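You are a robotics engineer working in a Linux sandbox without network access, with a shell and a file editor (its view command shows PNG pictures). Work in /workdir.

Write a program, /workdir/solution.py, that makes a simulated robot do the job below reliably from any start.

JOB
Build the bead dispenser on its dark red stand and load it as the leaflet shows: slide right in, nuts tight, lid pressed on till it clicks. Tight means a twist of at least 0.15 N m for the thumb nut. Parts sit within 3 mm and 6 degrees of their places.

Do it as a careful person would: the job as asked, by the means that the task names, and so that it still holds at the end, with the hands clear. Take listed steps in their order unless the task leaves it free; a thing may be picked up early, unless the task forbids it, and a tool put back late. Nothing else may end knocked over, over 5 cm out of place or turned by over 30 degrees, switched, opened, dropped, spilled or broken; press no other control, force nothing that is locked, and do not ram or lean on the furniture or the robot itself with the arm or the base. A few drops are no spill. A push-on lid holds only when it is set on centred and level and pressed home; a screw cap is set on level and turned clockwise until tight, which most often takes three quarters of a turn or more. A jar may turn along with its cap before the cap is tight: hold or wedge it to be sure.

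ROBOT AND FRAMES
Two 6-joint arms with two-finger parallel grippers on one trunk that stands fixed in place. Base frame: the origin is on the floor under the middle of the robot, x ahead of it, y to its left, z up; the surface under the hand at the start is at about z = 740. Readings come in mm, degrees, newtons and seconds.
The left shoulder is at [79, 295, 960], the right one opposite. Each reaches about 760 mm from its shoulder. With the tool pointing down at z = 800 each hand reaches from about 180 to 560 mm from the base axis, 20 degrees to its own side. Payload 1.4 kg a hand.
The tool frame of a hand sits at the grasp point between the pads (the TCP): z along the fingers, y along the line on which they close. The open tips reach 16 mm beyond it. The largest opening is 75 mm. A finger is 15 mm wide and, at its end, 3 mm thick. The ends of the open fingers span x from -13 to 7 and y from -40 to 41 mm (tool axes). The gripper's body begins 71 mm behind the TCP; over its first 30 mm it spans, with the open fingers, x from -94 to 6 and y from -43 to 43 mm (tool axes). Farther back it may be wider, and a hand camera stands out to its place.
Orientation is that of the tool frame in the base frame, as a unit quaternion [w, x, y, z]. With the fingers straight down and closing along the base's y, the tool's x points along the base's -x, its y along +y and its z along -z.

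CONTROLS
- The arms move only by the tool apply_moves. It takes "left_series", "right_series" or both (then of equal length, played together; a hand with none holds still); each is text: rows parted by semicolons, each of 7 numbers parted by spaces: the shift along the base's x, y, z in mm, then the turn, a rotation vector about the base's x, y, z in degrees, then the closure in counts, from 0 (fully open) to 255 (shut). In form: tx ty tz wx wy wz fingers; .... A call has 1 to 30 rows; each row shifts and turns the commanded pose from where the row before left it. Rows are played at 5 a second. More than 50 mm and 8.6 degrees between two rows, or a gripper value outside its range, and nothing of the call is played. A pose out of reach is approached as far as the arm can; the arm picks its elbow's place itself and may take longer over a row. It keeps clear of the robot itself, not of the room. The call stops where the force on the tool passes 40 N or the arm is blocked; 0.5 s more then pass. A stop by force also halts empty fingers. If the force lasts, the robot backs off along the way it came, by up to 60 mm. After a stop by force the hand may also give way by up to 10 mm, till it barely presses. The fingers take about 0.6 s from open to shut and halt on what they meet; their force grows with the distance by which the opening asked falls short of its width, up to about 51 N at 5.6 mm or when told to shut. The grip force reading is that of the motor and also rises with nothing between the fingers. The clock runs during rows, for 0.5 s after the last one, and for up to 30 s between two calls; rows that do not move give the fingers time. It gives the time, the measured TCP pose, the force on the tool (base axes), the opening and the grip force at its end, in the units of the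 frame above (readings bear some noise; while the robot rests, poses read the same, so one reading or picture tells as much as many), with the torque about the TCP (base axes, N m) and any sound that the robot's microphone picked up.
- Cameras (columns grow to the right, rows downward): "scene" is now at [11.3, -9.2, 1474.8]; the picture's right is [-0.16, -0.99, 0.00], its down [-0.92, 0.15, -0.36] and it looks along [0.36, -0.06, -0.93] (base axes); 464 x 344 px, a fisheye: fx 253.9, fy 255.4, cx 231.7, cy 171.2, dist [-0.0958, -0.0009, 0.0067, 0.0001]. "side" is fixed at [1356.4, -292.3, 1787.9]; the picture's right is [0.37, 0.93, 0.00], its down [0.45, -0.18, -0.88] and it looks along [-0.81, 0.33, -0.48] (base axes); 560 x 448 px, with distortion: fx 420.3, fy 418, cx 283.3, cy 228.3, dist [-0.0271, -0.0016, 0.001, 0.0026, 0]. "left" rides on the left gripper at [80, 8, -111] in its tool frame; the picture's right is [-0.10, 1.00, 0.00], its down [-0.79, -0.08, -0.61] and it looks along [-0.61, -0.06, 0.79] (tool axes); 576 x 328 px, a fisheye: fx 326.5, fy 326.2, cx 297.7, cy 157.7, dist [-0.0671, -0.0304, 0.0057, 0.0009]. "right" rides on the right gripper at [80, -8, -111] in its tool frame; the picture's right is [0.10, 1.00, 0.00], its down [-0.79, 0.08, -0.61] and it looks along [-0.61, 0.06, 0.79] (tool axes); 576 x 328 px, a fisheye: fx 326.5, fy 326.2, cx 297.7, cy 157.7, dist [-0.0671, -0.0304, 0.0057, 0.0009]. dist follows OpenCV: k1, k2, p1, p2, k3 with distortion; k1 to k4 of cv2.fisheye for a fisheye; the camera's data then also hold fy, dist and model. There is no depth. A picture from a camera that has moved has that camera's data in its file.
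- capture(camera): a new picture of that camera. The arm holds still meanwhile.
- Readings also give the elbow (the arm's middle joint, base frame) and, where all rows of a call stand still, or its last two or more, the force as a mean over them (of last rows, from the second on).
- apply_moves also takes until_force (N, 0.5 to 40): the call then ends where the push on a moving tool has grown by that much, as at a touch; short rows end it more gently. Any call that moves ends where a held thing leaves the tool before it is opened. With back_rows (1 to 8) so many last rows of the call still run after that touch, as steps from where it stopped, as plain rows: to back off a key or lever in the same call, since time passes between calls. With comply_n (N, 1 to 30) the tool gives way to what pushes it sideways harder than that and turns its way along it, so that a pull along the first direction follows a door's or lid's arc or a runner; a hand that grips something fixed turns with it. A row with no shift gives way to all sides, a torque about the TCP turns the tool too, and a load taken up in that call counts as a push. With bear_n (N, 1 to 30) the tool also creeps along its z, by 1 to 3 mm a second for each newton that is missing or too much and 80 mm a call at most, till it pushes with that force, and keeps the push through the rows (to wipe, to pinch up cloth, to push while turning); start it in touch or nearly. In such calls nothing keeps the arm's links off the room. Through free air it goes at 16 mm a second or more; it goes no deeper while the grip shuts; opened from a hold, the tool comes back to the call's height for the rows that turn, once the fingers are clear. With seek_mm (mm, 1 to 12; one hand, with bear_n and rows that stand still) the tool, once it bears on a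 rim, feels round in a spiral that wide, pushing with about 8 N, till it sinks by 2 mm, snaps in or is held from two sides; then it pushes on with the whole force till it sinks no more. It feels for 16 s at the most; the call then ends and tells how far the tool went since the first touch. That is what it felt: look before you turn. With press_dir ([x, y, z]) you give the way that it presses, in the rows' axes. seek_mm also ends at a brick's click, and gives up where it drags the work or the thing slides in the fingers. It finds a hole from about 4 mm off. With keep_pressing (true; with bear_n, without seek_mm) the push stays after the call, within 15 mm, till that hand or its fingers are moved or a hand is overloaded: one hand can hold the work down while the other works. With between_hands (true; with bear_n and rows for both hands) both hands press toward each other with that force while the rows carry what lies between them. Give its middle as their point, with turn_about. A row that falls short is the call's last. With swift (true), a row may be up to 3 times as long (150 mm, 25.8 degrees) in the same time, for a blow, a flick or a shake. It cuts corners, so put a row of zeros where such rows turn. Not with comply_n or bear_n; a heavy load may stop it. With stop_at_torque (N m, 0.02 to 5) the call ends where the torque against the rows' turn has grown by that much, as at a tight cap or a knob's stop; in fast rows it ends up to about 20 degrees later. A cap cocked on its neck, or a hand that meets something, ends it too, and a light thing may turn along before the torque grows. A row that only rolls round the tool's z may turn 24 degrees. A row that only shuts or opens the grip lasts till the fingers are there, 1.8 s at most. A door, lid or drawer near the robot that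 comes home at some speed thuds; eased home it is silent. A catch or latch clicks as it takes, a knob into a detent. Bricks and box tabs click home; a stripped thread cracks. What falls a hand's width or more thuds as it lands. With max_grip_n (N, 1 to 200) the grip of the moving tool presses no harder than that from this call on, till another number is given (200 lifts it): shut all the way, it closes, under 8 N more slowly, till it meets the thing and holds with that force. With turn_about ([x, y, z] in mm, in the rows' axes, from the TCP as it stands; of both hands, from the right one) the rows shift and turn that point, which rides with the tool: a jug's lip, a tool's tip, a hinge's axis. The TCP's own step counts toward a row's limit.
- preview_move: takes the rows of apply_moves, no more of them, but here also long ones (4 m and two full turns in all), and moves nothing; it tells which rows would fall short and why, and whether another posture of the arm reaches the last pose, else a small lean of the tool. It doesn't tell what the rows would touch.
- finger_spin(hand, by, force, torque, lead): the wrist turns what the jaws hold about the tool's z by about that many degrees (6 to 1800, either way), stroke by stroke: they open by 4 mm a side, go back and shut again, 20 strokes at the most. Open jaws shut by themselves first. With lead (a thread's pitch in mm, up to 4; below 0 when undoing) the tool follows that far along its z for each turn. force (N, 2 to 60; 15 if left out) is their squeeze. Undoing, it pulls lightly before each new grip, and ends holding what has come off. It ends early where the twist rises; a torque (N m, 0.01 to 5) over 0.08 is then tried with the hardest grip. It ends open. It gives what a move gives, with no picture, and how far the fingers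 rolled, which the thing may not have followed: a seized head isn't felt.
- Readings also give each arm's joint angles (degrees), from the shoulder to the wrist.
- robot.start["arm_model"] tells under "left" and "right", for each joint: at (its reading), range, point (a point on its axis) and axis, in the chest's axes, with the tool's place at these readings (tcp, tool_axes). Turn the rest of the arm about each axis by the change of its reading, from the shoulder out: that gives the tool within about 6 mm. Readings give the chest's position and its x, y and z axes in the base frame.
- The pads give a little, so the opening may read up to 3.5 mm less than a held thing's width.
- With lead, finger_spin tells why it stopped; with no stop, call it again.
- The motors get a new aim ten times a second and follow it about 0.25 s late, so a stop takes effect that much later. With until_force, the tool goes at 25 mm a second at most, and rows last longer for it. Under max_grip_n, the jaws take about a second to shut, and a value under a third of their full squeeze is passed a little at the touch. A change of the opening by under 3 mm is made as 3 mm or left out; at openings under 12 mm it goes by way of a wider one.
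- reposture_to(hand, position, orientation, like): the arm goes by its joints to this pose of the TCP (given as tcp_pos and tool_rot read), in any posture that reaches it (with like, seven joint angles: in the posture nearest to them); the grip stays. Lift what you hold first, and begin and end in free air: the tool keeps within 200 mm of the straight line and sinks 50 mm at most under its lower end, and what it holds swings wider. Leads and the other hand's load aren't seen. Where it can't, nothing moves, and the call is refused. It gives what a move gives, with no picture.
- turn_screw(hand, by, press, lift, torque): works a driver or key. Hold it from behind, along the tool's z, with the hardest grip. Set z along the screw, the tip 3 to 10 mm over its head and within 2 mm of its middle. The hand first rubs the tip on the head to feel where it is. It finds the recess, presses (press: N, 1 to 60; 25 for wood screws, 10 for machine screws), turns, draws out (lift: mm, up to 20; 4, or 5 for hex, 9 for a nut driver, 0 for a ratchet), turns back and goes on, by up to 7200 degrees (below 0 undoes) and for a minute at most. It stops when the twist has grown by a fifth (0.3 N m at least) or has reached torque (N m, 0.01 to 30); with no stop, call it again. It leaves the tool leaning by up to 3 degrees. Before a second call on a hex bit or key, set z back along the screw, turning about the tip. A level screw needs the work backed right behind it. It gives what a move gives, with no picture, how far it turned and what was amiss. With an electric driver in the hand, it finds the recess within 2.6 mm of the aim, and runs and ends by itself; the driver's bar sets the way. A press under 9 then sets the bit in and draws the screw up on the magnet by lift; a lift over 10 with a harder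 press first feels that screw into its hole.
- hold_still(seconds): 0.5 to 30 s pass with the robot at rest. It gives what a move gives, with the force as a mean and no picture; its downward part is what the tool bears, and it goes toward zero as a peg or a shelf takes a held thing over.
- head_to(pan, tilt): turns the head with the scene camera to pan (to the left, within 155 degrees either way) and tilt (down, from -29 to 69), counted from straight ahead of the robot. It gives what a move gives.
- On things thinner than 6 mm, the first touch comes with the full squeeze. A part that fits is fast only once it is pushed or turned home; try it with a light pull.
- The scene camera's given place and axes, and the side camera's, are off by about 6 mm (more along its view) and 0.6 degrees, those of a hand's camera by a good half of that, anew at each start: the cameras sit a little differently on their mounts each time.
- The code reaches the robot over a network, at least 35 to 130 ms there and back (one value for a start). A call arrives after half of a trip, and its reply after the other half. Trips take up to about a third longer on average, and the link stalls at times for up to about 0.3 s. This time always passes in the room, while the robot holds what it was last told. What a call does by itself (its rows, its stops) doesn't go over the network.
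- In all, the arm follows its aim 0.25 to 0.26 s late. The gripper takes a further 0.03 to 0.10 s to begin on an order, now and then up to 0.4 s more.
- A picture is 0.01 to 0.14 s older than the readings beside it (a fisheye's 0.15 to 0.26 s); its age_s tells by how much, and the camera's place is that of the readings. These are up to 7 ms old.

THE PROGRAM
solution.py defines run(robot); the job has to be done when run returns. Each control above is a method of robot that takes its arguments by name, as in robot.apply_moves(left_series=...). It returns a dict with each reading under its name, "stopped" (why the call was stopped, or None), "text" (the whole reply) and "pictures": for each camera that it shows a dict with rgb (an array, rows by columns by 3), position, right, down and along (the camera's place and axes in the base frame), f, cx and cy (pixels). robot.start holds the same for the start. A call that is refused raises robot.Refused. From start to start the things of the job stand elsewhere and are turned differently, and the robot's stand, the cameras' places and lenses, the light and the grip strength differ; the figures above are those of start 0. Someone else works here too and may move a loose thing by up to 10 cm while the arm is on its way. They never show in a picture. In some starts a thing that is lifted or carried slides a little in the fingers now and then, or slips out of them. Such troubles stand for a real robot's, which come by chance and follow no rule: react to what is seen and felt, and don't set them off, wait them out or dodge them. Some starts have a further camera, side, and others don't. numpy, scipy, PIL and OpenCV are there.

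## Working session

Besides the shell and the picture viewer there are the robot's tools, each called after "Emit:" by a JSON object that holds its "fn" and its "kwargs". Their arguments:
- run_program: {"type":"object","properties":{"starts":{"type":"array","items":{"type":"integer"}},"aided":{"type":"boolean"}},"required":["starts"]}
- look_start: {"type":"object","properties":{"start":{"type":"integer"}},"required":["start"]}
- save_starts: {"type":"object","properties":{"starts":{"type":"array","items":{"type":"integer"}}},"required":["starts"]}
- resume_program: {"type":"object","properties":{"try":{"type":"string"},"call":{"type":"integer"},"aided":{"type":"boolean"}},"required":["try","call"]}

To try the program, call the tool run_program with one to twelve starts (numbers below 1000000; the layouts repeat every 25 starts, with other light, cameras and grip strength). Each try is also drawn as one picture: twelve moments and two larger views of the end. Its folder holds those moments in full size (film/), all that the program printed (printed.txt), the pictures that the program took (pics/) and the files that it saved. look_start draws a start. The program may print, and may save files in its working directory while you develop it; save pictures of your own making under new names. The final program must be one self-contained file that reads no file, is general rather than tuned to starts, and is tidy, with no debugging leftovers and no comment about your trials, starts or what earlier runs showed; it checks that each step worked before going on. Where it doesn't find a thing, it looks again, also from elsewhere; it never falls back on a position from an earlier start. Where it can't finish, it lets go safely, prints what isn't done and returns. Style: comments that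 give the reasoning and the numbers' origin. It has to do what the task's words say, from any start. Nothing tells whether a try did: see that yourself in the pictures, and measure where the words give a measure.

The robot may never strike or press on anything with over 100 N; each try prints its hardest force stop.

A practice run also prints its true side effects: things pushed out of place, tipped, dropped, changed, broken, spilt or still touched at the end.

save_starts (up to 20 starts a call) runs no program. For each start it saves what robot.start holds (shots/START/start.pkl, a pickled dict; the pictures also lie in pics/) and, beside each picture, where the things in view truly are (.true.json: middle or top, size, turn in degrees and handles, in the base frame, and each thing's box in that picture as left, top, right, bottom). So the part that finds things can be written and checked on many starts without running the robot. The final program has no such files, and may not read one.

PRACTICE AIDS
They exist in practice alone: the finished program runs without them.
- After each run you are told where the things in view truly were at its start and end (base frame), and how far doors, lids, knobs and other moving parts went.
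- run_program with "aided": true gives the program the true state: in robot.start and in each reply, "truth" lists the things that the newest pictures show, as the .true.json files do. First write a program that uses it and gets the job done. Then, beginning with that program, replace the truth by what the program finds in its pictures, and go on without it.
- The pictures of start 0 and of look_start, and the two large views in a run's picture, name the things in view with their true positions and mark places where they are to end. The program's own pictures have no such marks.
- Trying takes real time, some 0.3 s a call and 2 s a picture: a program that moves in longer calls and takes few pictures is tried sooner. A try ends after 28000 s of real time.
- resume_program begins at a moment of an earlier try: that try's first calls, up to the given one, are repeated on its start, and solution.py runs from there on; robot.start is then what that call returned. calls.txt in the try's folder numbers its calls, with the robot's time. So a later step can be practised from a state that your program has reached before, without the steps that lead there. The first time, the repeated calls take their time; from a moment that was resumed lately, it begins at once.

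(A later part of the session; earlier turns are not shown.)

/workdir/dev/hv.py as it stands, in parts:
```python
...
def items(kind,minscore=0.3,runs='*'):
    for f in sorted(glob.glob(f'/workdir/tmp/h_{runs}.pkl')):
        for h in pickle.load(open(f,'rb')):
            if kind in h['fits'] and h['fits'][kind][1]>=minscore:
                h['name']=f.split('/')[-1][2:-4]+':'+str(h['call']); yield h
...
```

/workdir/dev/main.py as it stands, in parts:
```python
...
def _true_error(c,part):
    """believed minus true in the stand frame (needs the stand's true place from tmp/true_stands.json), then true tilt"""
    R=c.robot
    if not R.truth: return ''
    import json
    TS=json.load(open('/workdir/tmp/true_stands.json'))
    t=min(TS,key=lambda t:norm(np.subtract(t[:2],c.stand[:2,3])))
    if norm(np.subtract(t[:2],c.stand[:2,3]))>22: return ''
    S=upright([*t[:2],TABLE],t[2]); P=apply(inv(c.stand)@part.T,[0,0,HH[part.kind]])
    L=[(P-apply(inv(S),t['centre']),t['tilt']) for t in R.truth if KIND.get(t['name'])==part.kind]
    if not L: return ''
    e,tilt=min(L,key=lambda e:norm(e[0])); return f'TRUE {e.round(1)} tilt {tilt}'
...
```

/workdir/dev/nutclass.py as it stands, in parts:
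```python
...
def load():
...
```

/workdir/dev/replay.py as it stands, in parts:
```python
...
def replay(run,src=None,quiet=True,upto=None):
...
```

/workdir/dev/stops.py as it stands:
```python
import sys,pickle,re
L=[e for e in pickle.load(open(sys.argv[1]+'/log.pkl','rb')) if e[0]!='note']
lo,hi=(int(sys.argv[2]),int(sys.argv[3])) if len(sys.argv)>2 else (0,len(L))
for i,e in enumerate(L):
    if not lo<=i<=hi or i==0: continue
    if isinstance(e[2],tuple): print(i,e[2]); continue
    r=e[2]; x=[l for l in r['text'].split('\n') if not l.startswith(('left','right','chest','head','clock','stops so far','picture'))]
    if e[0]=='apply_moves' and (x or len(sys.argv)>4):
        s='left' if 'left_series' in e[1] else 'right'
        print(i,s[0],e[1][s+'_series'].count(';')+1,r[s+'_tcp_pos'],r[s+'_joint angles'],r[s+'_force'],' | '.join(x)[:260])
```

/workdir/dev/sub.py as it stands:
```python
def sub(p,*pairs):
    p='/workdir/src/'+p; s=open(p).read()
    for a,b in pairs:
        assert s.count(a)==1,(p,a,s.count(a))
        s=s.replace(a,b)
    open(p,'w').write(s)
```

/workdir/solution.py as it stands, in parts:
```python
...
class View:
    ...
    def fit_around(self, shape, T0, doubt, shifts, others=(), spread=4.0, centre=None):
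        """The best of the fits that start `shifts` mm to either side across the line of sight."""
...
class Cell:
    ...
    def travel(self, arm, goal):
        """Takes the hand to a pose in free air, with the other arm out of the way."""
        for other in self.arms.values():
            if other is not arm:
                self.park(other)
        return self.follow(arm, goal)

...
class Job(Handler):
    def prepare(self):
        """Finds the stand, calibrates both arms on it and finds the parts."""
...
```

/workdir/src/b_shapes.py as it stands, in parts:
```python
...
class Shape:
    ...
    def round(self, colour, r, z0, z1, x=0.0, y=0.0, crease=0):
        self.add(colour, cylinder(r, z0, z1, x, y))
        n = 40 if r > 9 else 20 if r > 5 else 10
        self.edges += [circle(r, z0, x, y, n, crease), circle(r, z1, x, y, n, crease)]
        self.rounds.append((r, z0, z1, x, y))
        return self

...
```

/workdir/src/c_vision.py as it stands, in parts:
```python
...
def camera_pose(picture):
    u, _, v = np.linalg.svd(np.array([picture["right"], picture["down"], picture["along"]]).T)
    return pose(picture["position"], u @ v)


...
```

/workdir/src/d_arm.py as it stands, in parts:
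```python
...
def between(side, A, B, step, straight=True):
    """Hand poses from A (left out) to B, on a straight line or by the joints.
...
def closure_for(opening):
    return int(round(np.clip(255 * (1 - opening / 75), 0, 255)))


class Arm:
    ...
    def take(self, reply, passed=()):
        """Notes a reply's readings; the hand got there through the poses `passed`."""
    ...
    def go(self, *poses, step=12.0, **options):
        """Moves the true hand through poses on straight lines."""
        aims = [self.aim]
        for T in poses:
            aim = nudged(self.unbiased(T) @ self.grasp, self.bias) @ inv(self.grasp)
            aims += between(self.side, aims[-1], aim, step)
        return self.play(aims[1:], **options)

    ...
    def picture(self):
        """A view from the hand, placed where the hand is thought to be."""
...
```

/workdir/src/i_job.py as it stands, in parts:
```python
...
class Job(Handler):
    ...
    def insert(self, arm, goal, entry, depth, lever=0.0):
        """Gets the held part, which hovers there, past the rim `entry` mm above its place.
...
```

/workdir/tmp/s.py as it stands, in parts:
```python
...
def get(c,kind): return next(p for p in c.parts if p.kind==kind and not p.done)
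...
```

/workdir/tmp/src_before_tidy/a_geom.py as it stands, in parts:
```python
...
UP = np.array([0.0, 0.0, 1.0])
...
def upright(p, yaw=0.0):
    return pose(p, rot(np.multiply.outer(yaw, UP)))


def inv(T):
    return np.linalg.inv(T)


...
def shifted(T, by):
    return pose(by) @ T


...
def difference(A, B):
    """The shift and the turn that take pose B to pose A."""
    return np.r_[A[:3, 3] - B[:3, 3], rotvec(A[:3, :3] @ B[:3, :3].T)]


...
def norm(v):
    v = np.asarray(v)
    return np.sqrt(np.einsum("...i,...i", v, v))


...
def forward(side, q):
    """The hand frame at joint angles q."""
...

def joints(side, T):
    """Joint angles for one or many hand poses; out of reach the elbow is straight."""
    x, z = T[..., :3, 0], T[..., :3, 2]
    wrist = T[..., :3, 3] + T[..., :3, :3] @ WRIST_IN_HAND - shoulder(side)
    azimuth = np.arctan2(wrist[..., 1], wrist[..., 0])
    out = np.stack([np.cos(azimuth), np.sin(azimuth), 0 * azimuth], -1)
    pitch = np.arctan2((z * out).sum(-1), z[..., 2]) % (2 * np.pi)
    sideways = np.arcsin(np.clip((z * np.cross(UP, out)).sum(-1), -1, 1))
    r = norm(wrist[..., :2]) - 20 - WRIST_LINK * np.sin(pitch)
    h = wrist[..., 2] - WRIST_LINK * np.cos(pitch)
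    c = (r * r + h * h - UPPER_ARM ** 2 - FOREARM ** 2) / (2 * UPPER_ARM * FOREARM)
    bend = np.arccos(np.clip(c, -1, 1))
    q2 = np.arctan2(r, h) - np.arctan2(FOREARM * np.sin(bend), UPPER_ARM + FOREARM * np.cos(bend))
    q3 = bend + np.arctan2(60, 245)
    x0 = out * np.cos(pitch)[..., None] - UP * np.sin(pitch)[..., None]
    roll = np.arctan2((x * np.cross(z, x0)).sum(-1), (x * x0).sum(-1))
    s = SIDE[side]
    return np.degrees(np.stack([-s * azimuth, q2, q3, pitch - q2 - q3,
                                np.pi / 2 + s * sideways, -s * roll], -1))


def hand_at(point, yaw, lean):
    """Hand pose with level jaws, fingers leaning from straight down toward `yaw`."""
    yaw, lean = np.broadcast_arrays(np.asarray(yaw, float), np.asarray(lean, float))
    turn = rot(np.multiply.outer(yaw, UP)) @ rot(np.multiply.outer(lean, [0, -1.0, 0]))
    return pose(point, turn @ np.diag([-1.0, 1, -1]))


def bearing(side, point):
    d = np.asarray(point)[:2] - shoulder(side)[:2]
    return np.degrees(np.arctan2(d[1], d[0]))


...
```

```bash
cd /workdir; python3 dev/stops.py runs/039_start49 38 61 all | cut -c1-420; echo; python3 dev/stops.py runs/039_start24 39 56 all | cut -c1-330
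```

```text
39 r 14 [723.2, -82.1, 817.9] [15.7, 79.0, 0.0, 28.7, 18.3, 76.8, -9.4] [-9.0, -2.4, 1.1] 
41 r 2 [721.9, -82.3, 815.9] [15.7, 79.3, 0.0, 28.4, 18.9, 76.8, -9.4] [-8.3, -1.4, 0.3] 
42 r 1 [719.6, -81.5, 811.4] [15.8, 79.5, 0.0, 28.6, 19.1, 76.9, -9.4] [7.3, 1.8, -1.5] 
43 r 16 [510.9, -160.6, 907.7] [11.8, 48.6, 0.0, 52.2, 75.1, 88.6, 66.6] [3.6, 1.9, -1.0] 
45 r 21 [506.7, -161.5, 906.0] [21.4, 48.2, 0.0, 52.8, 74.8, 88.2, -62.7] [-4.9, -2.5, -1.5] 
47 r 14 [721.7, -81.4, 818.7] [15.7, 78.2, 0.0, 30.1, 17.8, 76.8, -8.8] [-10.6, -2.8, 0.7] 
49 r 2 [722.0, -89.4, 817.9] [14.9, 78.0, 0.0, 30.4, 18.2, 76.0, -9.0] [-9.9, -1.2, 2.6] 
51 r 3 [693.3, -96.1, 717.7] [13.7, 94.4, 0.0, 14.6, 27.6, 70.9, -8.4] [-19.6, -8.8, 19.8] stopped in row 3 (right hand): the force on the tool passed its limit at 95 N (the readings are from after the stop); the commanded pose is now the measured one
52 r 2 [687.0, -97.6, 712.2] [13.7, 96.8, 0.0, 10.1, 31.3, 70.8, -8.4] [-3.5, -0.9, -1.7] stopped in row 2 (right hand): the arm was blocked; the commanded pose is now the measured one
53 r 10 [686.1, -97.6, 832.4] [13.7, 88.3, 0.0, 0.7, 47.5, 70.8, -8.4] [-5.3, -1.2, -3.6] stopped in row 10 (right hand): the arm was blocked; the commanded pose is now the measured one
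54 r 13 [661.2, -100.6, 829.9] [15.0, 85.4, 0.0, 3.5, 54.9, 72.9, -15.8] [-6.0, -1.5, -4.1] 
55 r 13 [667.0, -100.2, 846.8] [14.9, 85.1, 0.0, 1.2, 55.1, 72.9, -15.8] [0.4, -0.5, 1.4] 
56 r 20 [657.7, -103.5, 839.9] [14.9, 84.3, 0.0, 3.2, 56.9, 73.1, -15.9] [-6.9, -2.3, -3.9] 
58 r 16 [663.3, -103.5, 851.2] [14.7, 83.6, 0.0, 2.7, 56.2, 73.1, -15.6] [6.4, 1.1, 2.4] 
59 r 17 [655.6, -104.6, 847.8] [14.8, 82.6, 0.0, 4.6, 57.5, 73.1, -15.6] [-3.5, -1.0, -4.4] 
60 r 24 [659.0, -104.0, 861.3] [14.8, 82.8, 0.0, 1.8, 58.3, 73.1, -15.6] [7.9, 1.6, 3.9] 

40 l 10 [182.2, 532.0, 1009.2] [-63.1, 6.4, 0.0, 91.0, 81.2, 88.6, -0.2] [1.6, 1.3, -0.8] 
41 r 30 [721.4, -81.4, 829.2] [16.6, 75.0, 0.0, 34.5, 15.7, 81.8, -5.0] [-10.7, -2.4, 0.7] 
42 r 1 [726.4, -80.5, 821.8] [16.6, 78.6, 0.0, 29.2, 17.1, 81.8, -5.0] [-9.5, -3.0, 2.0] 
44 r 2 [725.3, -80.8, 819.8] [16.6, 78.8, 0.0, 28.9, 17.7, 81.8, -5.0] [-8.8, -2.1, 1.5] 
45 r 1 [726.0, -81.1, 821.2] [16.6, 78.8, 0.0, 28.6, 17.8, 81.8, -5.0] [-8.5, -1.6, 0.8] 
46 r 15 [501.2, -173.0, 901.4] [10.3, 44.9, 0.0, 60.3, 70.7, 87.9, 65.0] [8.0, 2.0, 1.1] 
48 r 18 [449.5, -58.0, 900.9] [34.1, 51.7, 0.0, 47.4, 76.8, 88.7, -30.3] [-6.4, -5.4, -1.0] 
50 r 13 [718.9, -84.2, 812.4] [16.4, 76.2, 0.0, 35.3, 14.8, 81.4, -5.6] [-8.0, -3.0, 0.0] 
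52 r 2 [712.5, -89.2, 816.8] [16.1, 72.7, 0.0, 40.9, 13.1, 81.3, -5.6] [10.6, 2.7, -0.5] 
54 r 2 [712.5, -90.5, 814.8] [16.1, 72.7, 0.0, 41.2, 13.0, 81.2, -5.6] [7.9, 2.6, -1.0] 
55 r 1 [712.8, -88.9, 823.4] [16.2, 72.1, 0.0, 40.6, 14.0, 81.3, -5.6] [-0.7, 0.4, -1.9] 
56 r 15 [501.9, -173.1, 905.1] [10.4, 45.0, 0.0, 59.2, 71.7, 88.2, 65.2] [7.4, 1.3, -0.2] 
```

```bash
cd /workdir; python3 - <<'EOF'
import json,glob,pickle,numpy as np,re
# radius of every job part from the nearer shoulder in all saved layouts
rows=[]
for n in range(20):
    seen={}
    for f in glob.glob(f'shots/{n}/pics/*.true.json'):
        d=json.load(open(f)); d=d if isinstance(d,list) else d.get('things',d)
        for t in d:
            c=t.get('centre') or t.get('middle')
            if c and any(k in t['name'] for k in ('slide','cover','tube','catch','bead','nut','lid')) and 'rest' not in t['name'] and 'leaflet' not in t['name']:
                seen[(t['name'],round(c[0]/5),round(c[1]/5))]=c
    for (nm,_,_),c in seen.items():
        r=min(np.hypot(c[0]-60,c[1]-s*300) for s in (1,-1)); rows.append((round(r),n,nm,c))
for r in sorted(rows,reverse=True)[:14]: print(r)
EOF
```

```text
(687, 9, 'dispenser cover', [741.0, -208.0, 750.0])
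(654, 2, 'thumb nut', [682.0, 97.0, 747.0])
(651, 19, 'catch cup', [656.0, -37.0, 749.0])
(645, 7, 'catch cup', [632.0, 2.0, 749.0])
(639, 4, 'dispenser slide', [635.0, -22.0, 759.0])
(636, 6, 'dispenser tube', [623.0, 4.0, 781.0])
(634, 18, 'dispenser lid', [635.0, -34.0, 746.0])
(631, 9, 'dispenser slide', [623.0, -14.0, 759.0])
(630, 15, 'dispenser lid', [625.0, 22.0, 746.0])
(629, 8, 'catch cup', [689.0, 303.0, 749.0])
(627, 1, 'dispenser lid', [665.0, 137.0, 746.0])
(616, 10, 'catch cup', [649.0, -118.0, 749.0])
(613, 12, 'dispenser tube', [602.0, -13.0, 781.0])
(610, 14, 'catch cup', [606.0, 29.0, 749.0])
```

```bash
cd /workdir; python3 - <<'EOF'
import pickle
L=[e for e in pickle.load(open('runs/039_start49/log.pkl','rb')) if e[0]!='note']
for i in (49,51,52,53,54):
    print(i,L[i][1]['right_series'][:300]); print(L[i][2]['text'][:900] if i in (51,54) else '')
EOF
for r in runs/036_start168 runs/035_start143 runs/033_start113 runs/035_start138; do grep mount $r/out.txt; done
```

```text
49 0.947 1.642 4.096 0.279 -0.416 0.078 66; -0.960 -10.346 -4.322 -0.354 0.672 -0.044 66

51 2.305 0.040 -9.362 -0.051 0.009 0.017 66; 2.305 0.040 -9.362 -0.051 0.009 0.017 66; 2.305 0.040 -9.362 -0.051 0.009 0.017 66
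clock: 125.4
left_tcp_pos: [188.6, 541.2, 1006.7]
left_tool_rot: [0.02, -0.516, 0.857, 0.002]
left_force: [-0.4, 1.4, 0.1]
left_ft_torque: [0.02, -0.01, 0.02]
left_opening: 0.0
left_grip_force: 38.4
left_joint angles: [-62.5, 8.3, 0.0, 89.3, 80.3, 89.0, -0.4]
left_elbow: [87.1, 351.0, 1221.1]
right_tcp_pos: [693.3, -96.1, 717.7]
right_tool_rot: [0.358, -0.236, 0.887, 0.17]
right_force: [-19.6, -8.8, 19.8]
right_ft_torque: [-0.6, -0.46, -0.46]
right_opening: 55.4
right_grip_force: 0.1
right_joint angles: [13.7, 94.4, 0.0, 14.6, 27.6, 70.9, -8.4]
right_elbow: [335.1, -232.9, 940.1]
right joints allow a turn about the tool's z of: [0.0, -110.0]
chest position: [-0.6, -0.1, 960.2]
chest axes: [[1.0, 0.0, 0.0008], [0.0, 1.0, 0.0], [-0.0008, 0.0, 1.0]]
head pan, tilt: [0.0, 55.1]
stops so far: 1, the hardest at 95 N
stopped in row 3 (right hand): the force on the tool passed its limit at 95 N 
52 0.000 0.000 0.000 0.000 0.000 0.000 66; 0.000 0.000 0.000 0.000 0.000 0.000 66

53 -0.924 -0.139 10.993 -0.000 -0.000 0.012 66; -0.924 -0.139 10.993 -0.000 -0.000 0.012 66; -0.924 -0.139 10.993 -0.000 -0.000 0.012 66; -0.924 -0.139 10.993 -0.000 -0.000 0.012 66; -0.924 -0.139 10.993 -0.000 -0.000 0.012 66; -0.924 -0.139 10.993 -0.000 -0.000 0.012 66; -0.924 -0.139 10.993 -0.000 -0

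54 -7.641 -0.461 0.478 -1.790 0.316 1.277 255; -4.787 -1.174 0.973 -1.780 0.328 1.208 255; -10.025 -2.619 2.328 -3.525 0.701 2.546 255; -16.071 -4.581 4.447 -5.183 1.171 4.136 255; -17.160 -5.323 5.578 -5.036 1.329 4.501 255; -18.081 -6.008 6.670 -4.864 1.501 4.847 255; -18.841 -6.632 7.701 -4.672 1.68
clock: 131.7
left_tcp_pos: [188.5, 541.2, 1006.7]
left_tool_rot: [0.019, -0.516, 0.857, 0.001]
left_force: [0.5, 0.4, -1.1]
left_ft_torque: [-0.01, -0.01, 0.01]
left_opening: 0.0
left_grip_force: 38.7
left_joint angles: [-62.5, 8.3, 0.0, 89.4, 80.3, 89.0, -0.4]
left_elbow: [87.1, 351.0, 1221.1]
right_tcp_pos: [661.2, -100.6, 829.9]
right_tool_rot: [0.308, -0.293, 0.894, 0.139]
right_force: [-6.0, -1.5, -4.1]
right_ft_torque: [0.03, 0.11, -0.02]
right_opening: 0.0
right_grip_force: 38.8
right_joint angles: [15.0, 85.4, 0.0, 3.5, 54.9, 72.9, -15.8]
right_elbow: [334.0, -227.2, 980.9]
right hand out of reach, approached as far as the arm can: row 4 (row 4: joint 3 at its end (1 is at the shoulder); short by 20.0 mm and 7.0 degrees)
right joints allow a turn about the tool's z of: [10.0, 0.0]
chest position: [0.1, -0.1, 959.9]
chest axes: [[1.0, 0.0, 0.0], [0.0, 1.0, 0.0], [0.0, 0.0, 1.0]]
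h
left mount [-2.07  3.06 -1.14  0.07  0.02 -0.07] off [ 0.1   0.04 -0.06 -0.55 -0.41  0.25  8.39  9.31  0.28] #10
right mount [ 1.56 -2.48 -4.49 -0.12 -0.03  0.19] off [ 0.41  0.29  0.07 -0.89  1.73 -2.62  7.65  6.33 -0.42] #17
left mount [-3.19  4.06 -0.55 -0.08  0.03 -0.09] off [ 0.32  0.14 -0.11 -0.52 -0.42 -1.19 10.66  8.14  0.48] #10
right mount [ 0.18  1.18 -3.02  0.   -0.04 -0.02] off [-0.67  0.13  0.22 -0.82  1.99 -2.22 -0.59 14.06 -0.7 ] #17
left mount [-1.13 -1.61  0.75 -0.08 -0.06  0.12] off [ 0.02  0.13  0.04  0.71 -0.07 -3.02 22.84  7.46 -0.1 ] #10
right mount [-1.47  1.26 -1.87 -0.08 -0.02  0.02] off [-0.03  0.38 -0.06 -1.62 -0.68 -1.52 13.7   4.74 -0.25] #17
  turn 103 1.9 0 20.8 [-0.06, 0.01, -0.04] [-5.9, 2.0, 0.3] stopped in row 20 (left hand): the torque grew by the amount #730
  turn 71 4.1 0 19.7 [0.08, -0.25, -0.05] [-6.6, 1.7, -1.2] stopped in row 15 (left hand): the torque grew by the amount #777
left mount [-1.85 -5.04 -0.22  0.02 -0.07 -0.01] off [ 0.22 -0.01  0.09  0.54  0.01 -1.88  0.29  3.   -0.13] #10
right mount [-4.51 -0.82  2.85  0.02  0.02 -0.05] off [ 0.5   0.18  0.03 -1.32 -0.59 -1.61 -3.24 -3.69 -0.9 ] #18
```

```bash
cd /workdir; python3 - <<'EOF'
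# how straight did the elbow get in earlier logged runs?
import pickle,glob,numpy as np
for r in sorted(glob.glob('runs/03[2-6]_*')):
    try: L=[e for e in pickle.load(open(r+'/log.pkl','rb')) if e[0]=='apply_moves' and isinstance(e[2],dict)]
    except Exception as e: continue
    q=np.array([min(e[2]['left_joint angles'][3],e[2]['right_joint angles'][3]) for e in L])
    print(r[5:],q.min(),(q<27).sum(),(q<30).sum(),end=' | ')
EOF
```

```text
032_start106 40.4 0 0 | 032_start108 38.2 0 0 | 032_start109 33.3 0 0 | 032_start110 39.8 0 0 | 032_start111 30.3 0 0 | 032_start112 34.5 0 0 | 033_start108 38.3 0 0 | 033_start113 33.0 0 0 | 033_start114 31.9 0 0 | 033_start115 35.7 0 0 | 033_start116 36.8 0 0 | 033_start133 37.6 0 0 | 034_start113 41.2 0 0 | 034_start117 40.2 0 0 | 034_start118 32.0 0 0 | 034_start119 32.3 0 0 | 034_start127 44.7 0 0 | 034_start128 32.4 0 0 | 035_start125 32.5 0 0 | 035_start126 38.8 0 0 | 035_start129 34.4 0 0 | 035_start130 44.3 0 0 | 035_start138 40.1 0 0 | 035_start143 35.4 0 0 | 036_start152 36.1 0 0 | 036_start153 36.0 0 0 | 036_start156 35.2 0 0 | 036_start157 39.3 0 0 | 036_start159 39.1 0 0 | 036_start168 33.7 0 0 | 
```

```bash
cd /workdir; python3 dev/replay.py runs/039_start24 1.3 2 c43,c51,c53,c49 2>&1 | tail -8
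```

```text
log ends
```

View /workdir/tmp/m.png

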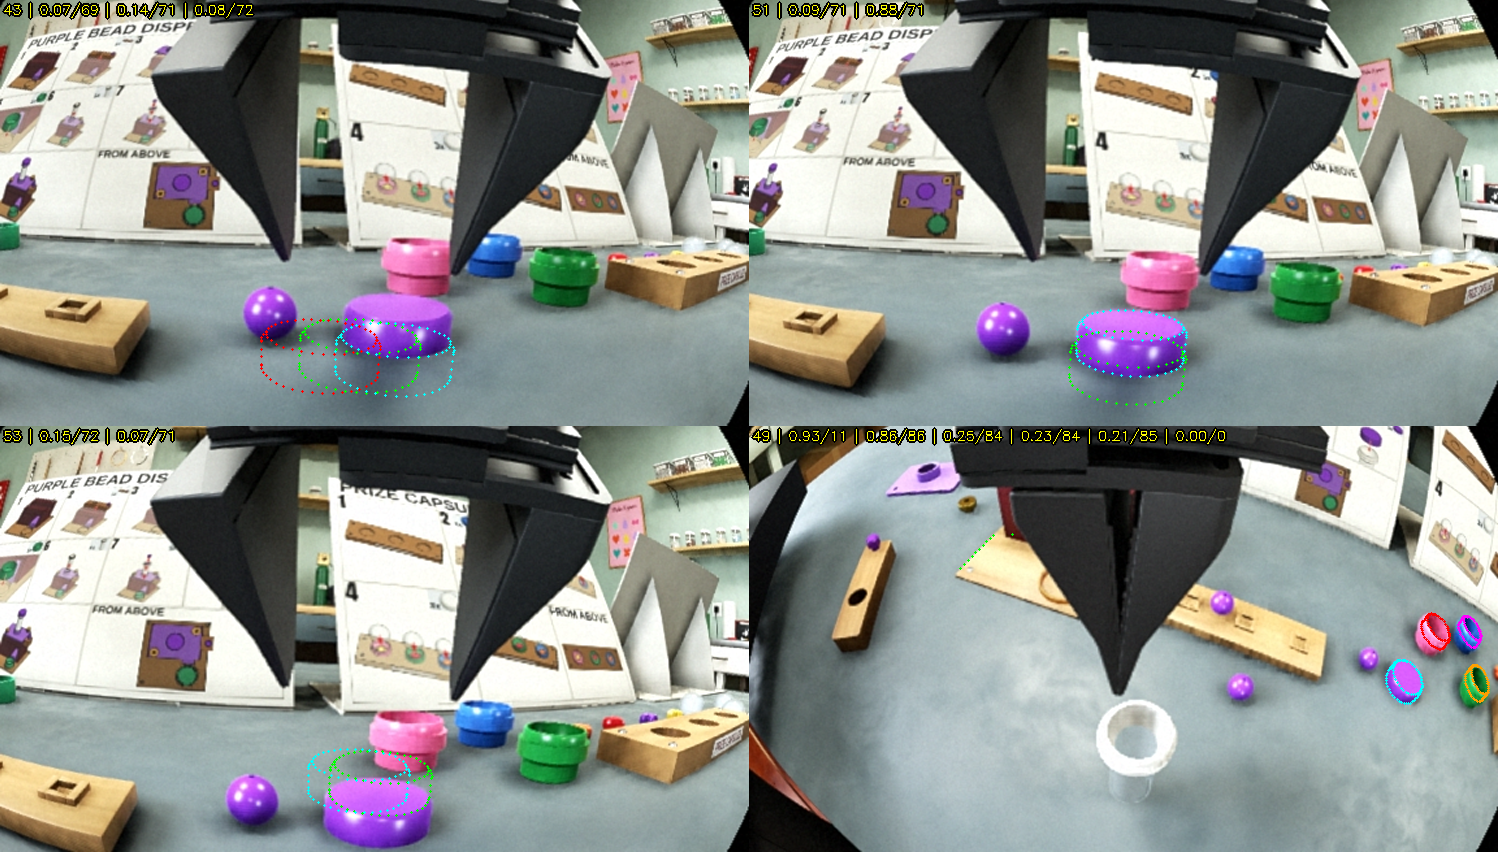

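```bash
cd /workdir; cat > /tmp/rel.py <<'EOF'
import sys; sys.path.insert(0,'dev')
from replay import *
m,rec,fake=replay('runs/039_start24')
L=fake.L
for c in (43,51,53):
    p=rec[c]['picture']; T=m.camera_pose(p); print(c,p.get('age_s'),T[:3,3],T[:3,2],'believed',rec[c]['T'][:3,3],rec[c]['T'][:3,2], {k:v for k,v in L[c][2].items() if k not in('pictures','truth','text')})
for c in (41,42,50,52): print(c,L[c][2]['right_tcp_pos'],L[c][2]['right_tool_rot'],L[c][2]['clock'],L[c][1]['right_series'][-130:])
print(L[53][2]['text'][:600])
EOF
python3 /tmp/rel.py
```

```text
43 0.213 [ 605.7 -149.2  816.3] [0.87 0.49 0.04] believed [ 611.19 -154.86  805.14] [ 0.88  0.47 -0.04] {'stopped': None, 'taken': ''}
51 0.201 [ 601.8 -152.9  813.5] [0.86 0.5  0.03] believed [ 606.5  -156.35  802.46] [ 0.88  0.48 -0.04] {'stopped': None, 'taken': ''}
53 0.208 [ 594.9 -158.5  817.3] [0.87 0.5  0.02] believed [ 599.43 -161.79  806.47] [ 0.88  0.48 -0.06] {'stopped': None, 'taken': ''}
41 [721.4, -81.4, 829.2] [0.45, -0.198, 0.864, 0.11] 120.1 6; -0.476 34.660 -7.953 0.416 -1.797 3.100 66; -3.050 34.729 -7.866 0.493 -1.778 3.100 66; 7.545 2.269 -9.247 0.000 0.000 0.000 66
42 [726.4, -80.5, 821.8] [0.453, -0.198, 0.863, 0.109] 120.8 3.868 1.266 -9.955 0.001 0.000 0.000 66
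50 [718.9, -84.2, 812.4] [0.442, -0.203, 0.867, 0.109] 135.6 7 66; 15.947 -7.922 0.239 2.730 -2.733 -1.988 66; 7.011 2.101 -9.299 0.000 0.000 0.000 66; 2.007 0.652 -9.980 0.000 0.000 0.000 66
52 [712.5, -89.2, 816.8] [0.438, -0.202, 0.869, 0.109] 136.9 -0.304 0.577 -0.776 -0.094 -0.147 0.144 66; -5.529 -6.643 6.166 0.196 0.081 -0.189 66
taken
```

```bash
cd /workdir/dev; cat > /tmp/e.py <<'EOF'
from sub import sub
sub('a_geom.py',
('''def joints(side, T):
    """Joint angles for one or many hand poses; out of reach the elbow is straight."""''',
'''def joints(side, T, least_bend=0.0):
    """Joint angles for one or many hand poses; out of reach the elbow keeps `least_bend`."""'''),
("bend = np.arccos(np.clip(c, -1, 1))","bend = np.arccos(np.clip(c, -1, np.cos(np.radians(least_bend))))"))
sub('d_arm.py',
('''        """Moves the true hand through poses on straight lines."""
''','''        """Moves the true hand through poses on straight lines.

        Sent to full stretch, the arm lurches by centimetres. So every aim
        leaves the elbow bent by 14 degrees, which costs 4 mm of reach.
        """
'''),
("aims += between(self.side, aims[-1], aim, step)","aims += between(self.side, aims[-1], forward(self.side, joints(self.side, aim, 14)), step)"))
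EOF
PYTHONPATH=. python3 /tmp/e.py; cd ..
cat > dev/farlid.py <<'EOF'

def _farlid(robot):
    job=Job(robot); job.prepare(); arm=job.arms['right']
    lid=next(p for p in job.parts if p.kind=='lid'); T0=lid.T.copy(); b=bearing('right',T0[:3,3])
    out=upright([0,0,0],b)[:3,0]
    def see(tag):
        v=arm.picture()
        f=v.fit_around(lid.shape,T0,[8,8,8,.4,.4,.01],(-18,-12,-6,0,6,12,18),(),8)
        print(tag,round(f.score,2),difference(f.T,T0)[:3],'read',arm.read[:3,3],joints('right',arm.read))
    arm.closure=closure_for(55)
    for lean,roll,back in ((50,0,0),(50,0,30),(55,60,0)):
        H=hand_at(T0[:3,3]+50*UP-back*out,b,lean)@upright([0,0,0],roll)
        job.travel(arm,H); see(f'arrive {lean} {roll} {back}')
        for k in range(2):
            r=robot.hold_still(seconds=1); arm.take(r); see('  still')
        for d in (10*UP,0*UP,-10*UP,0*UP,-10*out,0*UP):
            arm.go(shifted(H,d)); see(f'  moved {d.round()}')
            r=robot.hold_still(seconds=1); arm.take(r); see('     still')
_run=_farlid
EOF
./build.sh dev; cat dev/farlid.py >> solution.py
```

```text
2345 solution.py
```

Emit:
{"fn": "run_program", "kwargs": {"starts": [24], "aided": true}}

```text
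start 24: the program ran to its end; ended at 193 s after 131 calls; force stops 0; side effects: none; picture: runs/040_start24/film.png
truly, at the start (base frame, mm): dispenser slide middle [286.0, 190.0, 759.0], turned 77.0 degrees; dispenser cover middle [360.0, 413.0, 750.0], turned 151.0 degrees; dispenser tube middle [466.0, -64.0, 781.0], turned 10.0 degrees; catch cup middle [650.0, 232.0, 749.0], turned 76.0 degrees; gumball bead middle [590.0, 42.0, 762.0], turned 134.0 degrees; gumball bead middle [569.0, -29.0, 750.0], turned 56.0 degrees; gumball bead middle [704.0, -53.0, 750.0], turned -42.0 degrees; thumb nut middle [409.0, 296.0, 747.0], turned -132.0 degrees; thumb nut middle [550.0, 291.0, 747.0], turned -171.0 degrees; dispenser lid middle [735.0, -90.0, 746.0], turned 53.0 degrees; finished sample tray middle [540.0, 526.0, 782.0], turned 135.0 degrees; bead rest middle [606.0, 23.0, 747.0], turned -46.0 degrees
truly, at the end (base frame, mm): dispenser slide middle [286.0, 190.0, 759.0], turned 77.0 degrees; dispenser cover middle [360.0, 413.0, 750.0], turned 151.0 degrees; dispenser tube middle [466.0, -64.0, 781.0], turned 10.0 degrees; catch cup middle [650.0, 232.0, 749.0], turned 76.0 degrees; gumball bead middle [590.0, 42.0, 762.0], turned 134.0 degrees; gumball bead middle [569.0, -29.0, 750.0], turned 56.0 degrees; gumball bead middle [704.0, -53.0, 750.0], turned -42.0 degrees; thumb nut middle [409.0, 296.0, 747.0], turned -132.0 degrees; thumb nut middle [550.0, 291.0, 747.0], turned -171.0 degrees; dispenser lid middle [735.0, -90.0, 746.0], turned 53.0 degrees; capsule cup middle [817.0, -67.0, 754.0], turned -45.0 degrees; capsule cup middle [837.0, -151.0, 754.0], turned -45.0 degrees; bead rest middle [606.0, 23.0, 747.0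], turned -46.0 degrees; capsule cup middle [894.0, -95.0, 754.0], turned -45.0 degrees; puffy flower charm middle [940.0, -170.0, 746.0], turned -15.0 degrees; puffy heart charm middle [993.0, -209.0, 746.0], turned -40.0 degrees
```

```bash
cd /workdir; for r in runs/040_*; do echo == $r; grep -v cand $r/out.txt | cut -c1-200 ; done
```

```text
== runs/040_start24
stand 0.8112862792982202 (array([518.54, 202.8 , 747.8 ]), np.float64(-45.0415074152009)) #4
left mount [-1.11  1.25 -7.89  0.01 -0.12 -0.08] off [ 0.84  0.1   0.09  1.4   1.34 -1.68 12.22  3.39  0.19] #10
right mount [0.34 3.71 2.53 0.02 0.04 0.06] off [-1.    0.53  0.38  3.46  1.39 -0.86 13.56  7.49 -0.78] #17
arrive 50 0 0 0.87 [12.34 -8.17 -2.  ] read [730.21 -76.41 810.46] [17.98 78.11 31.23 15.96 88.33  0.89] #43
  still 0.87 [12.36 -8.14 -1.96] read [730.31 -76.41 810.61] [17.98 78.13 31.17 15.98 88.33  0.89] #45
  still 0.88 [12.28 -8.11 -1.93] read [730.42 -76.42 810.65] [17.98 78.17 31.1  16.   88.33  0.89] #47
  moved [ 0.  0. 10.] 0.84 [12.28 -7.81 -0.56] read [727.07 -78.12 814.83] [17.92 77.15 31.55 17.5  88.31  0.89] #49
     still 0.85 [12.31 -7.96 -0.65] read [727.07 -78.12 814.82] [17.92 77.16 31.54 17.51 88.31  0.89] #51
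  moved [0. 0. 0.] 0.87 [11.23 -8.07 -1.81] read [728.07 -77.22 809.38] [17.97 77.61 32.14 16.07 88.31  0.89] #53
     still 0.89 [11.08 -7.67 -1.87] read [728.07 -77.12 809.44] [17.98 77.58 32.2  16.02 88.32  0.89] #55
  moved [ -0.  -0. -10.] 0.91 [10.53 -8.2  -2.19] read [727.32 -78.27 798.96] [17.91 78.06 33.5  14.44 88.32  0.89] #57
     still 0.92 [10.52 -8.16 -2.21] read [727.22 -78.37 798.81] [17.9  78.02 33.59 14.4  88.31  0.88] #59
  moved [0. 0. 0.] 0.87 [10.15 -7.67 -0.9 ] read [726.68 -77.66 806.23] [17.98 77.   34.05 14.83 88.34  0.89] #61
     still 0.87 [10.18 -7.77 -0.9 ] read [726.68 -77.76 806.32] [17.97 76.98 34.07 14.84 88.33  0.89] #63
  moved [-10.  -3.  -0.] 0.78 [ -2.27 -12.07 -17.01] read [716.46 -81.22 805.29] [17.96 72.23 43.6  10.51 88.34  0.89] #65
     still 0.89 [ 6.86 -8.77 -0.59] read [715.42 -81.61 803.69] [17.95 72.17 43.93 10.48 88.34  0.87] #67
  moved [0. 0. 0.] 0.7 [17.56 -4.5  15.07] read [727.46 -76.52 808.48] [18.05 76.92 33.94 14.68 88.35  0.9 ] #69
     still 0.88 [ 9.79 -7.28 -2.34] read [728.58 -76.23 810.51] [18.04 76.99 33.54 14.72 88.35  0.9 ] #71
arrive 50 0 30 0.86 [ -2.28 -11.28 -13.74] read [698.22 -87.1  805.85] [17.98 65.25 57.74  3.04 88.42  0.88] #73
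  still 0.91 [ 4.9  -8.46 -1.01] read [697.08 -87.46 803.85] [17.98 65.28 57.96  3.07 88.4   0.88] #75
  still 0.91 [ 4.95 -8.5  -1.07] read [697.08 -87.56 803.96] [17.97 65.26 57.98  3.07 88.39  0.87] #77
  moved [ 0.  0. 10.] 0.89 [ 4.99 -8.66 -1.39] read [699.27 -87.15 816.2 ] [17.95 64.35 57.26  4.16 88.41  0.88] #79
     still 0.89 [ 5.15 -8.82 -1.32] read [699.25 -87.11 816.31] [17.95 64.33 57.26  4.17 88.39  0.87] #81
  moved [0. 0. 0.] 0.9 [ 4.21 -9.29 -2.54] read [700.41 -87.26 812.01] [17.9  64.84 57.55  3.02 88.38  0.86] #83
     still 0.89 [ 4.54 -9.29 -2.63] read [700.3  -87.36 811.75] [17.9  64.84 57.59  3.   88.38  0.86] #85
  moved [ -0.  -0. -10.] 0.9 [ 4.21 -9.24 -2.97] read [701.18 -86.91 802.2 ] [17.91 66.11 57.36  1.95 88.36  0.85] #87
     still 0.91 [ 4.47 -9.02 -3.07] read [701.08 -86.91 801.94] [17.91 66.12 57.38  1.94 88.37  0.86] #89
  moved [0. 0. 0.] 0.91 [ 4.71 -9.03 -1.01] read [700.82 -87.2  806.52] [17.9  65.57 57.35  2.56 88.39  0.87] #91
     still 0.91 [ 4.63 -8.94 -1.11] read [700.82 -87.2  806.78] [17.9  65.52 57.39  2.54 88.39  0.87] #93
  moved [-10.  -3.  -0.] 0.91 [ 4.61 -8.78 -0.79] read [688.94 -90.74 804.9 ] [17.92 62.59 63.3   0.17 88.38  0.87] #95
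     still 0.9 [ 4.51 -8.65 -0.91] read [688.94 -90.73 804.91] [17.92 62.59 63.3   0.16 88.38  0.86] #97
  moved [0. 0. 0.] 0.89 [ 3.88 -7.82 -3.4 ] read [700.07 -86.31 812.03] [17.99 64.56 58.44  1.96 88.41  0.88] #99
     still 0.89 [ 4.21 -8.58 -2.83] read [700.28 -86.52 812.27] [17.97 64.56 58.39  1.99 88.39  0.86] #101
arrive 55 60 0 0.8 [ 3.87 -6.83 -3.16] read [726.33 -80.87 813.11] [13.98 69.53 56.07 -4.73 85.26 58.24] #103
  still 0.83 [ 3.82 -6.69 -3.09] read [726.43 -80.88 813.13] [13.98 69.55 56.03 -4.72 85.26 58.24] #105
  still 0.8 [ 4.11 -6.66 -3.24] read [726.54 -80.88 813.14] [13.97 69.57 55.99 -4.7  85.26 58.25] #107
  moved [ 0.  0. 10.] 0.82 [ 4.24 -6.46 -1.35] read [727.16 -80.27 819.1 ] [14.01 69.1  55.52 -3.79 85.25 58.24] #109
     still 0.83 [ 4.12 -6.34 -1.29] read [727.16 -80.27 819.18] [14.01 69.09 55.51 -3.77 85.25 58.24] #111
  moved [0. 0. 0.] 0.81 [ 3.76 -6.43 -3.32] read [727.39 -79.73 813.57] [14.05 69.84 55.42 -4.5  85.28 58.26] #113
     still 0.8 [ 4.01 -6.55 -3.36] read [727.38 -79.74 813.32] [14.05 69.87 55.39 -4.49 85.28 58.26] #115
  moved [ -0.  -0. -10.] 0.82 [ 3.56 -5.8  -3.5 ] read [726.45 -80.09 803.24] [14.05 70.83 55.81 -5.79 85.29 58.26] #117
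     still 0.81 [ 3.63 -5.97 -3.37] read [726.44 -80.09 803.11] [14.04 70.85 55.79 -5.78 85.29 58.26] #119
  moved [0. 0. 0.] 0.82 [ 4.08 -6.29 -1.41] read [726.94 -80.7  808.43] [13.97 70.29 55.68 -5.12 85.22 58.25] #121
     still 0.79 [ 4.18 -6.29 -1.57] read [726.95 -80.7  808.54] [13.97 70.27 55.7  -5.12 85.22 58.26] #123
  moved [-10.  -3.  -0.] 0.86 [ 3.9  -6.49 -0.8 ] read [717.01 -84.57 806.88] [13.83 67.64 61.05 -7.28 85.12 58.25] #125
     still 0.85 [ 3.93 -6.48 -1.5 ] read [716.9  -84.65 806.74] [13.82 67.64 61.09 -7.29 85.11 58.25] #127
  moved [0. 0. 0.] 0.81 [ 3.63 -6.1  -3.22] read [728.38 -80.57 814.7 ] [13.93 69.74 55.83 -5.38 85.15 58.26] #129
     still 0.82 [ 3.84 -6.23 -3.36] read [728.37 -80.57 814.44] [13.93 69.78 55.8  -5.37 85.14 58.27] #131
cpu 18.073316433 #131
```

```bash
cd /workdir; python3 - <<'EOF'
import pickle
L=[e for e in pickle.load(open('runs/040_start24/log.pkl','rb')) if e[0]!='note']
for i in list(range(62,76))+[92,94,96,98,100]:
    n,k,r=L[i]
    if n=='capture': p=r['pictures']['right']; print(i,'pic',p['position'],p['age_s']); continue
    print(i,n,r['clock'],r['right_tcp_pos'],r['right_joint angles'],r['right_force'],k.get('right_series','')[:200])
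EOF
```

```text
62 hold_still 136.4 [720.0, -80.2, 811.8] [18.0, 76.7, 0.0, 34.5, 14.7, 88.4, 0.8] [8.5, 3.0, -1.9] 
63 pic [ 594.  -132.   811.6] 0.209
64 apply_moves 137.5 [708.5, -83.7, 807.5] [18.0, 72.2, 0.0, 43.9, 10.8, 88.4, 0.8] [10.2, 4.0, -2.5] -9.352 -3.086 -0.118 -0.000 -0.000 -0.000 68
65 pic [ 583.8 -135.4  811.7] 0.186
66 hold_still 139.8 [709.0, -83.7, 808.9] [18.0, 72.0, 0.0, 44.2, 10.4, 88.4, 0.8] [9.9, 3.1, -3.1] 
67 pic [ 582.8 -135.8  810.7] 0.214
68 apply_moves 141.0 [723.6, -78.1, 817.7] [18.1, 76.5, 0.0, 34.2, 14.0, 88.4, 0.8] [-9.2, -3.2, 1.9] 9.352 3.086 0.118 0.000 0.000 0.000 68
69 pic [ 594.8 -130.9  812.9] 0.201
70 hold_still 143.3 [722.2, -78.5, 815.9] [18.1, 76.8, 0.0, 33.8, 14.7, 88.4, 0.8] [-9.8, -2.5, 0.2] 
71 pic [ 595.9 -130.6  814.2] 0.208
72 apply_moves 145.3 [692.0, -89.5, 811.1] [18.0, 65.1, 0.0, 57.9, 3.1, 88.4, 0.8] [8.7, 3.1, -1.6] -1.214 -0.285 11.102 0.313 -0.291 -0.132 68; -0.132 -0.043 10.004 -0.000 0.000 0.000 68; -11.830 -3.959 4.612 -0.157 0.145 0.066 68; -15.229 -5.084 -6.053 -0.157 0.145 0.066 68; 0.127 0.041 -10.012 0.
73 pic [ 565.5 -141.2  811.5] 0.203
74 hold_still 147.3 [690.8, -90.0, 809.3] [18.0, 65.1, 0.0, 58.1, 3.1, 88.4, 0.8] [8.0, 1.9, -2.0] 
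75 pic [ 564.4 -141.6  810.2] 0.191
92 hold_still 161.0 [694.4, -89.6, 812.0] [17.9, 65.4, 0.0, 57.5, 2.6, 88.4, 0.8] [1.8, 0.6, -2.1] 
94 apply_moves 162.1 [682.8, -92.6, 810.7] [18.0, 62.5, 0.0, 63.4, 0.2, 88.4, 0.8] [9.5, 2.8, -2.7] -9.422 -3.109 -0.121 -0.000 -0.000 -0.000 68
96 hold_still 163.9 [682.4, -92.8, 810.1] [18.0, 62.5, 0.0, 63.5, 0.2, 88.4, 0.8] [5.1, 2.6, -0.6] 
98 apply_moves 165.0 [693.9, -89.7, 817.8] [17.9, 64.3, 0.0, 58.7, 1.9, 88.4, 0.8] [-8.0, -1.5, 0.9] 9.422 3.109 0.121 0.000 0.000 0.000 68
100 hold_still 166.9 [693.8, -89.0, 817.5] [18.0, 64.4, 0.0, 58.5, 2.0, 88.4, 0.8] [-6.7, -1.9, 1.1] 
```

```bash
cd /workdir; cat > /tmp/mv.py <<'EOF'
import pickle,glob,numpy as np,sys
from scipy.spatial.transform import Rotation as R
def P(r,s):
    w,x,y,z=r[s+'_tool_rot']; T=np.eye(4); T[:3,:3]=R.from_quat([x,y,z,w]).as_matrix(); T[:3,3]=r[s+'_tcp_pos']; return T
for run in sys.argv[1:]:
    L=[e for e in pickle.load(open(run+'/log.pkl','rb')) if e[0]!='note']
    m={s:np.linalg.inv(P(L[0][2],s))@np.r_[L[0][2]['pictures'][s]['position'],1] for s in ('left','right')}
    D=[]
    for i in range(2,len(L)):
        if L[i][0]=='capture' and L[i][1]['camera']!='scene' and L[i-1][0] in('apply_moves','hold_still'):
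            s=L[i][1]['camera']; d=(P(L[i-1][2],s)@m[s])[:3]-L[i][2]['pictures'][s]['position']
            D.append((i,np.linalg.norm(d),L[i-1][2][s+'_joint angles'][3]))
    D=np.array(D); print(run,len(D),np.percentile(D[:,1],[50,75,90,97]).round(2),[(int(i),round(d,1),int(q)) for i,d,q in D if d>0.7][:25])
EOF
python3 /tmp/mv.py runs/040_start24 runs/039_start24 runs/039_start49 runs/036_start152 runs/036_start159 runs/036_start168 runs/035_start138 | sed 's/np.float64//g'
```

```text
runs/040_start24 59 [0.99 1.26 1.43 1.77] [(8, (0.7), 80), (10, (0.8), 84), (15, (1.0), 64), (17, (1.3), 60), (26, (1.2), 46), (29, (1.1), 123), (32, (1.4), 83), (35, (1.0), 79), (37, (1.0), 76), (39, (1.6), 111), (47, (0.8), 31), (49, (1.2), 31), (51, (1.1), 31), (53, (1.3), 32), (55, (0.8), 32), (61, (1.3), 34), (63, (1.0), 34), (65, (2.3), 43), (69, (3.7), 34), (71, (0.9), 33), (73, (0.7), 57), (75, (0.9), 58), (77, (0.8), 58), (79, (1.5), 57), (81, (0.7), 57)]
runs/039_start24 21 [0.8  1.06 1.44 2.45] [(15, (0.8), 64), (26, (1.4), 46), (29, (0.8), 123), (32, (0.7), 84), (35, (1.1), 79), (37, (1.0), 76), (39, (1.0), 111), (43, (3.6), 29), (47, (1.0), 60), (49, (0.8), 47), (51, (1.3), 35), (53, (1.7), 40), (57, (0.7), 59), (59, (1.1), 46)]
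runs/039_start49 21 [0.95 1.36 1.95 3.  ] [(6, (0.8), 90), (10, (0.8), 86), (13, (0.9), 79), (15, (0.9), 68), (21, (0.9), 78), (23, (0.9), 122), (25, (1.1), 47), (27, (1.0), 107), (30, (0.9), 81), (33, (1.4), 121), (35, (1.4), 79), (38, (1.0), 52), (40, (3.1), 28), (44, (0.9), 52), (46, (1.3), 52), (48, (2.0), 30), (50, (1.8), 30), (57, (3.0), 3), (61, (1.4), 1)]
runs/036_start152 143 [0.81 1.11 1.33 1.72] [(8, (0.9), 48), (10, (0.7), 53), (13, (0.7), 64), (15, (1.4), 36), (19, (1.2), 52), (21, (1.1), 71), (24, (1.0), 86), (35, (0.8), 47), (37, (1.0), 47), (49, (1.7), 92), (56, (2.0), 74), (58, (1.9), 76), (61, (1.7), 78), (64, (1.4), 74), (66, (1.1), 48), (68, (0.9), 57), (74, (0.7), 59), (82, (0.7), 61), (95, (0.8), 56), (98, (0.8), 87), (100, (0.9), 86), (103, (1.2), 86), (107, (1.1), 86), (109, (1.1), 56), (111, (1.7), 56)]
runs/036_start159 142 [1.13 1.49 1.77 1.88] [(7, (1.1), 58), (9, (1.1), 62), (16, (0.9), 66), (20, (0.9), 84), (22, (0.9), 105), (28, (1.2), 64), (32, (1.2), 55), (34, (1.6), 75), (37, (0.8), 58), (39, (1.1), 54), (46, (1.0), 54), (48, (1.2), 82), (50, (1.1), 82), (56, (1.3), 82), (61, (1.1), 83), (63, (1.4), 83), (71, (1.8), 84), (77, (1.9), 82), (84, (1.7), 72), (87, (2.1), 48), (89, (1.8), 51), (94, (1.8), 53), (97, (1.6), 51), (99, (1.2), 123), (107, (0.8), 39)]
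runs/036_start168 142 [0.85 1.12 1.5  1.67] [(10, (1.1), 68), (13, (1.1), 65), (15, (1.0), 50), (17, (0.8), 42), (24, (0.8), 57), (35, (0.7), 89), (38, (0.9), 60), (41, (1.6), 57), (43, (1.2), 121), (45, (1.0), 122), (49, (0.9), 123), (52, (0.9), 120), (56, (0.8), 56), (74, (0.8), 57), (123, (1.2), 62), (125, (1.0), 66), (135, (1.0), 64), (137, (1.0), 58), (139, (1.1), 62), (145, (0.9), 63), (149, (0.8), 63), (153, (1.0), 63), (160, (1.1), 64), (165, (0.8), 65), (170, (0.8), 59)]
runs/035_start138 153 [0.82 1.09 1.31 1.4 ] [(14, (0.8), 40), (16, (1.3), 44), (26, (1.3), 73), (34, (1.2), 74), (40, (1.3), 100), (43, (1.2), 74), (46, (0.8), 85), (56, (0.9), 50), (58, (1.3), 111), (60, (1.0), 112), (64, (0.9), 113), (67, (0.8), 110), (69, (1.1), 54), (71, (1.1), 58), (75, (1.1), 60), (85, (0.8), 63), (92, (1.6), 59), (106, (1.5), 40), (108, (1.0), 73), (110, (0.8), 74), (113, (1.1), 74), (115, (1.1), 74), (123, (1.0), 75), (129, (0.8), 76), (134, (1.1), 76)]
```

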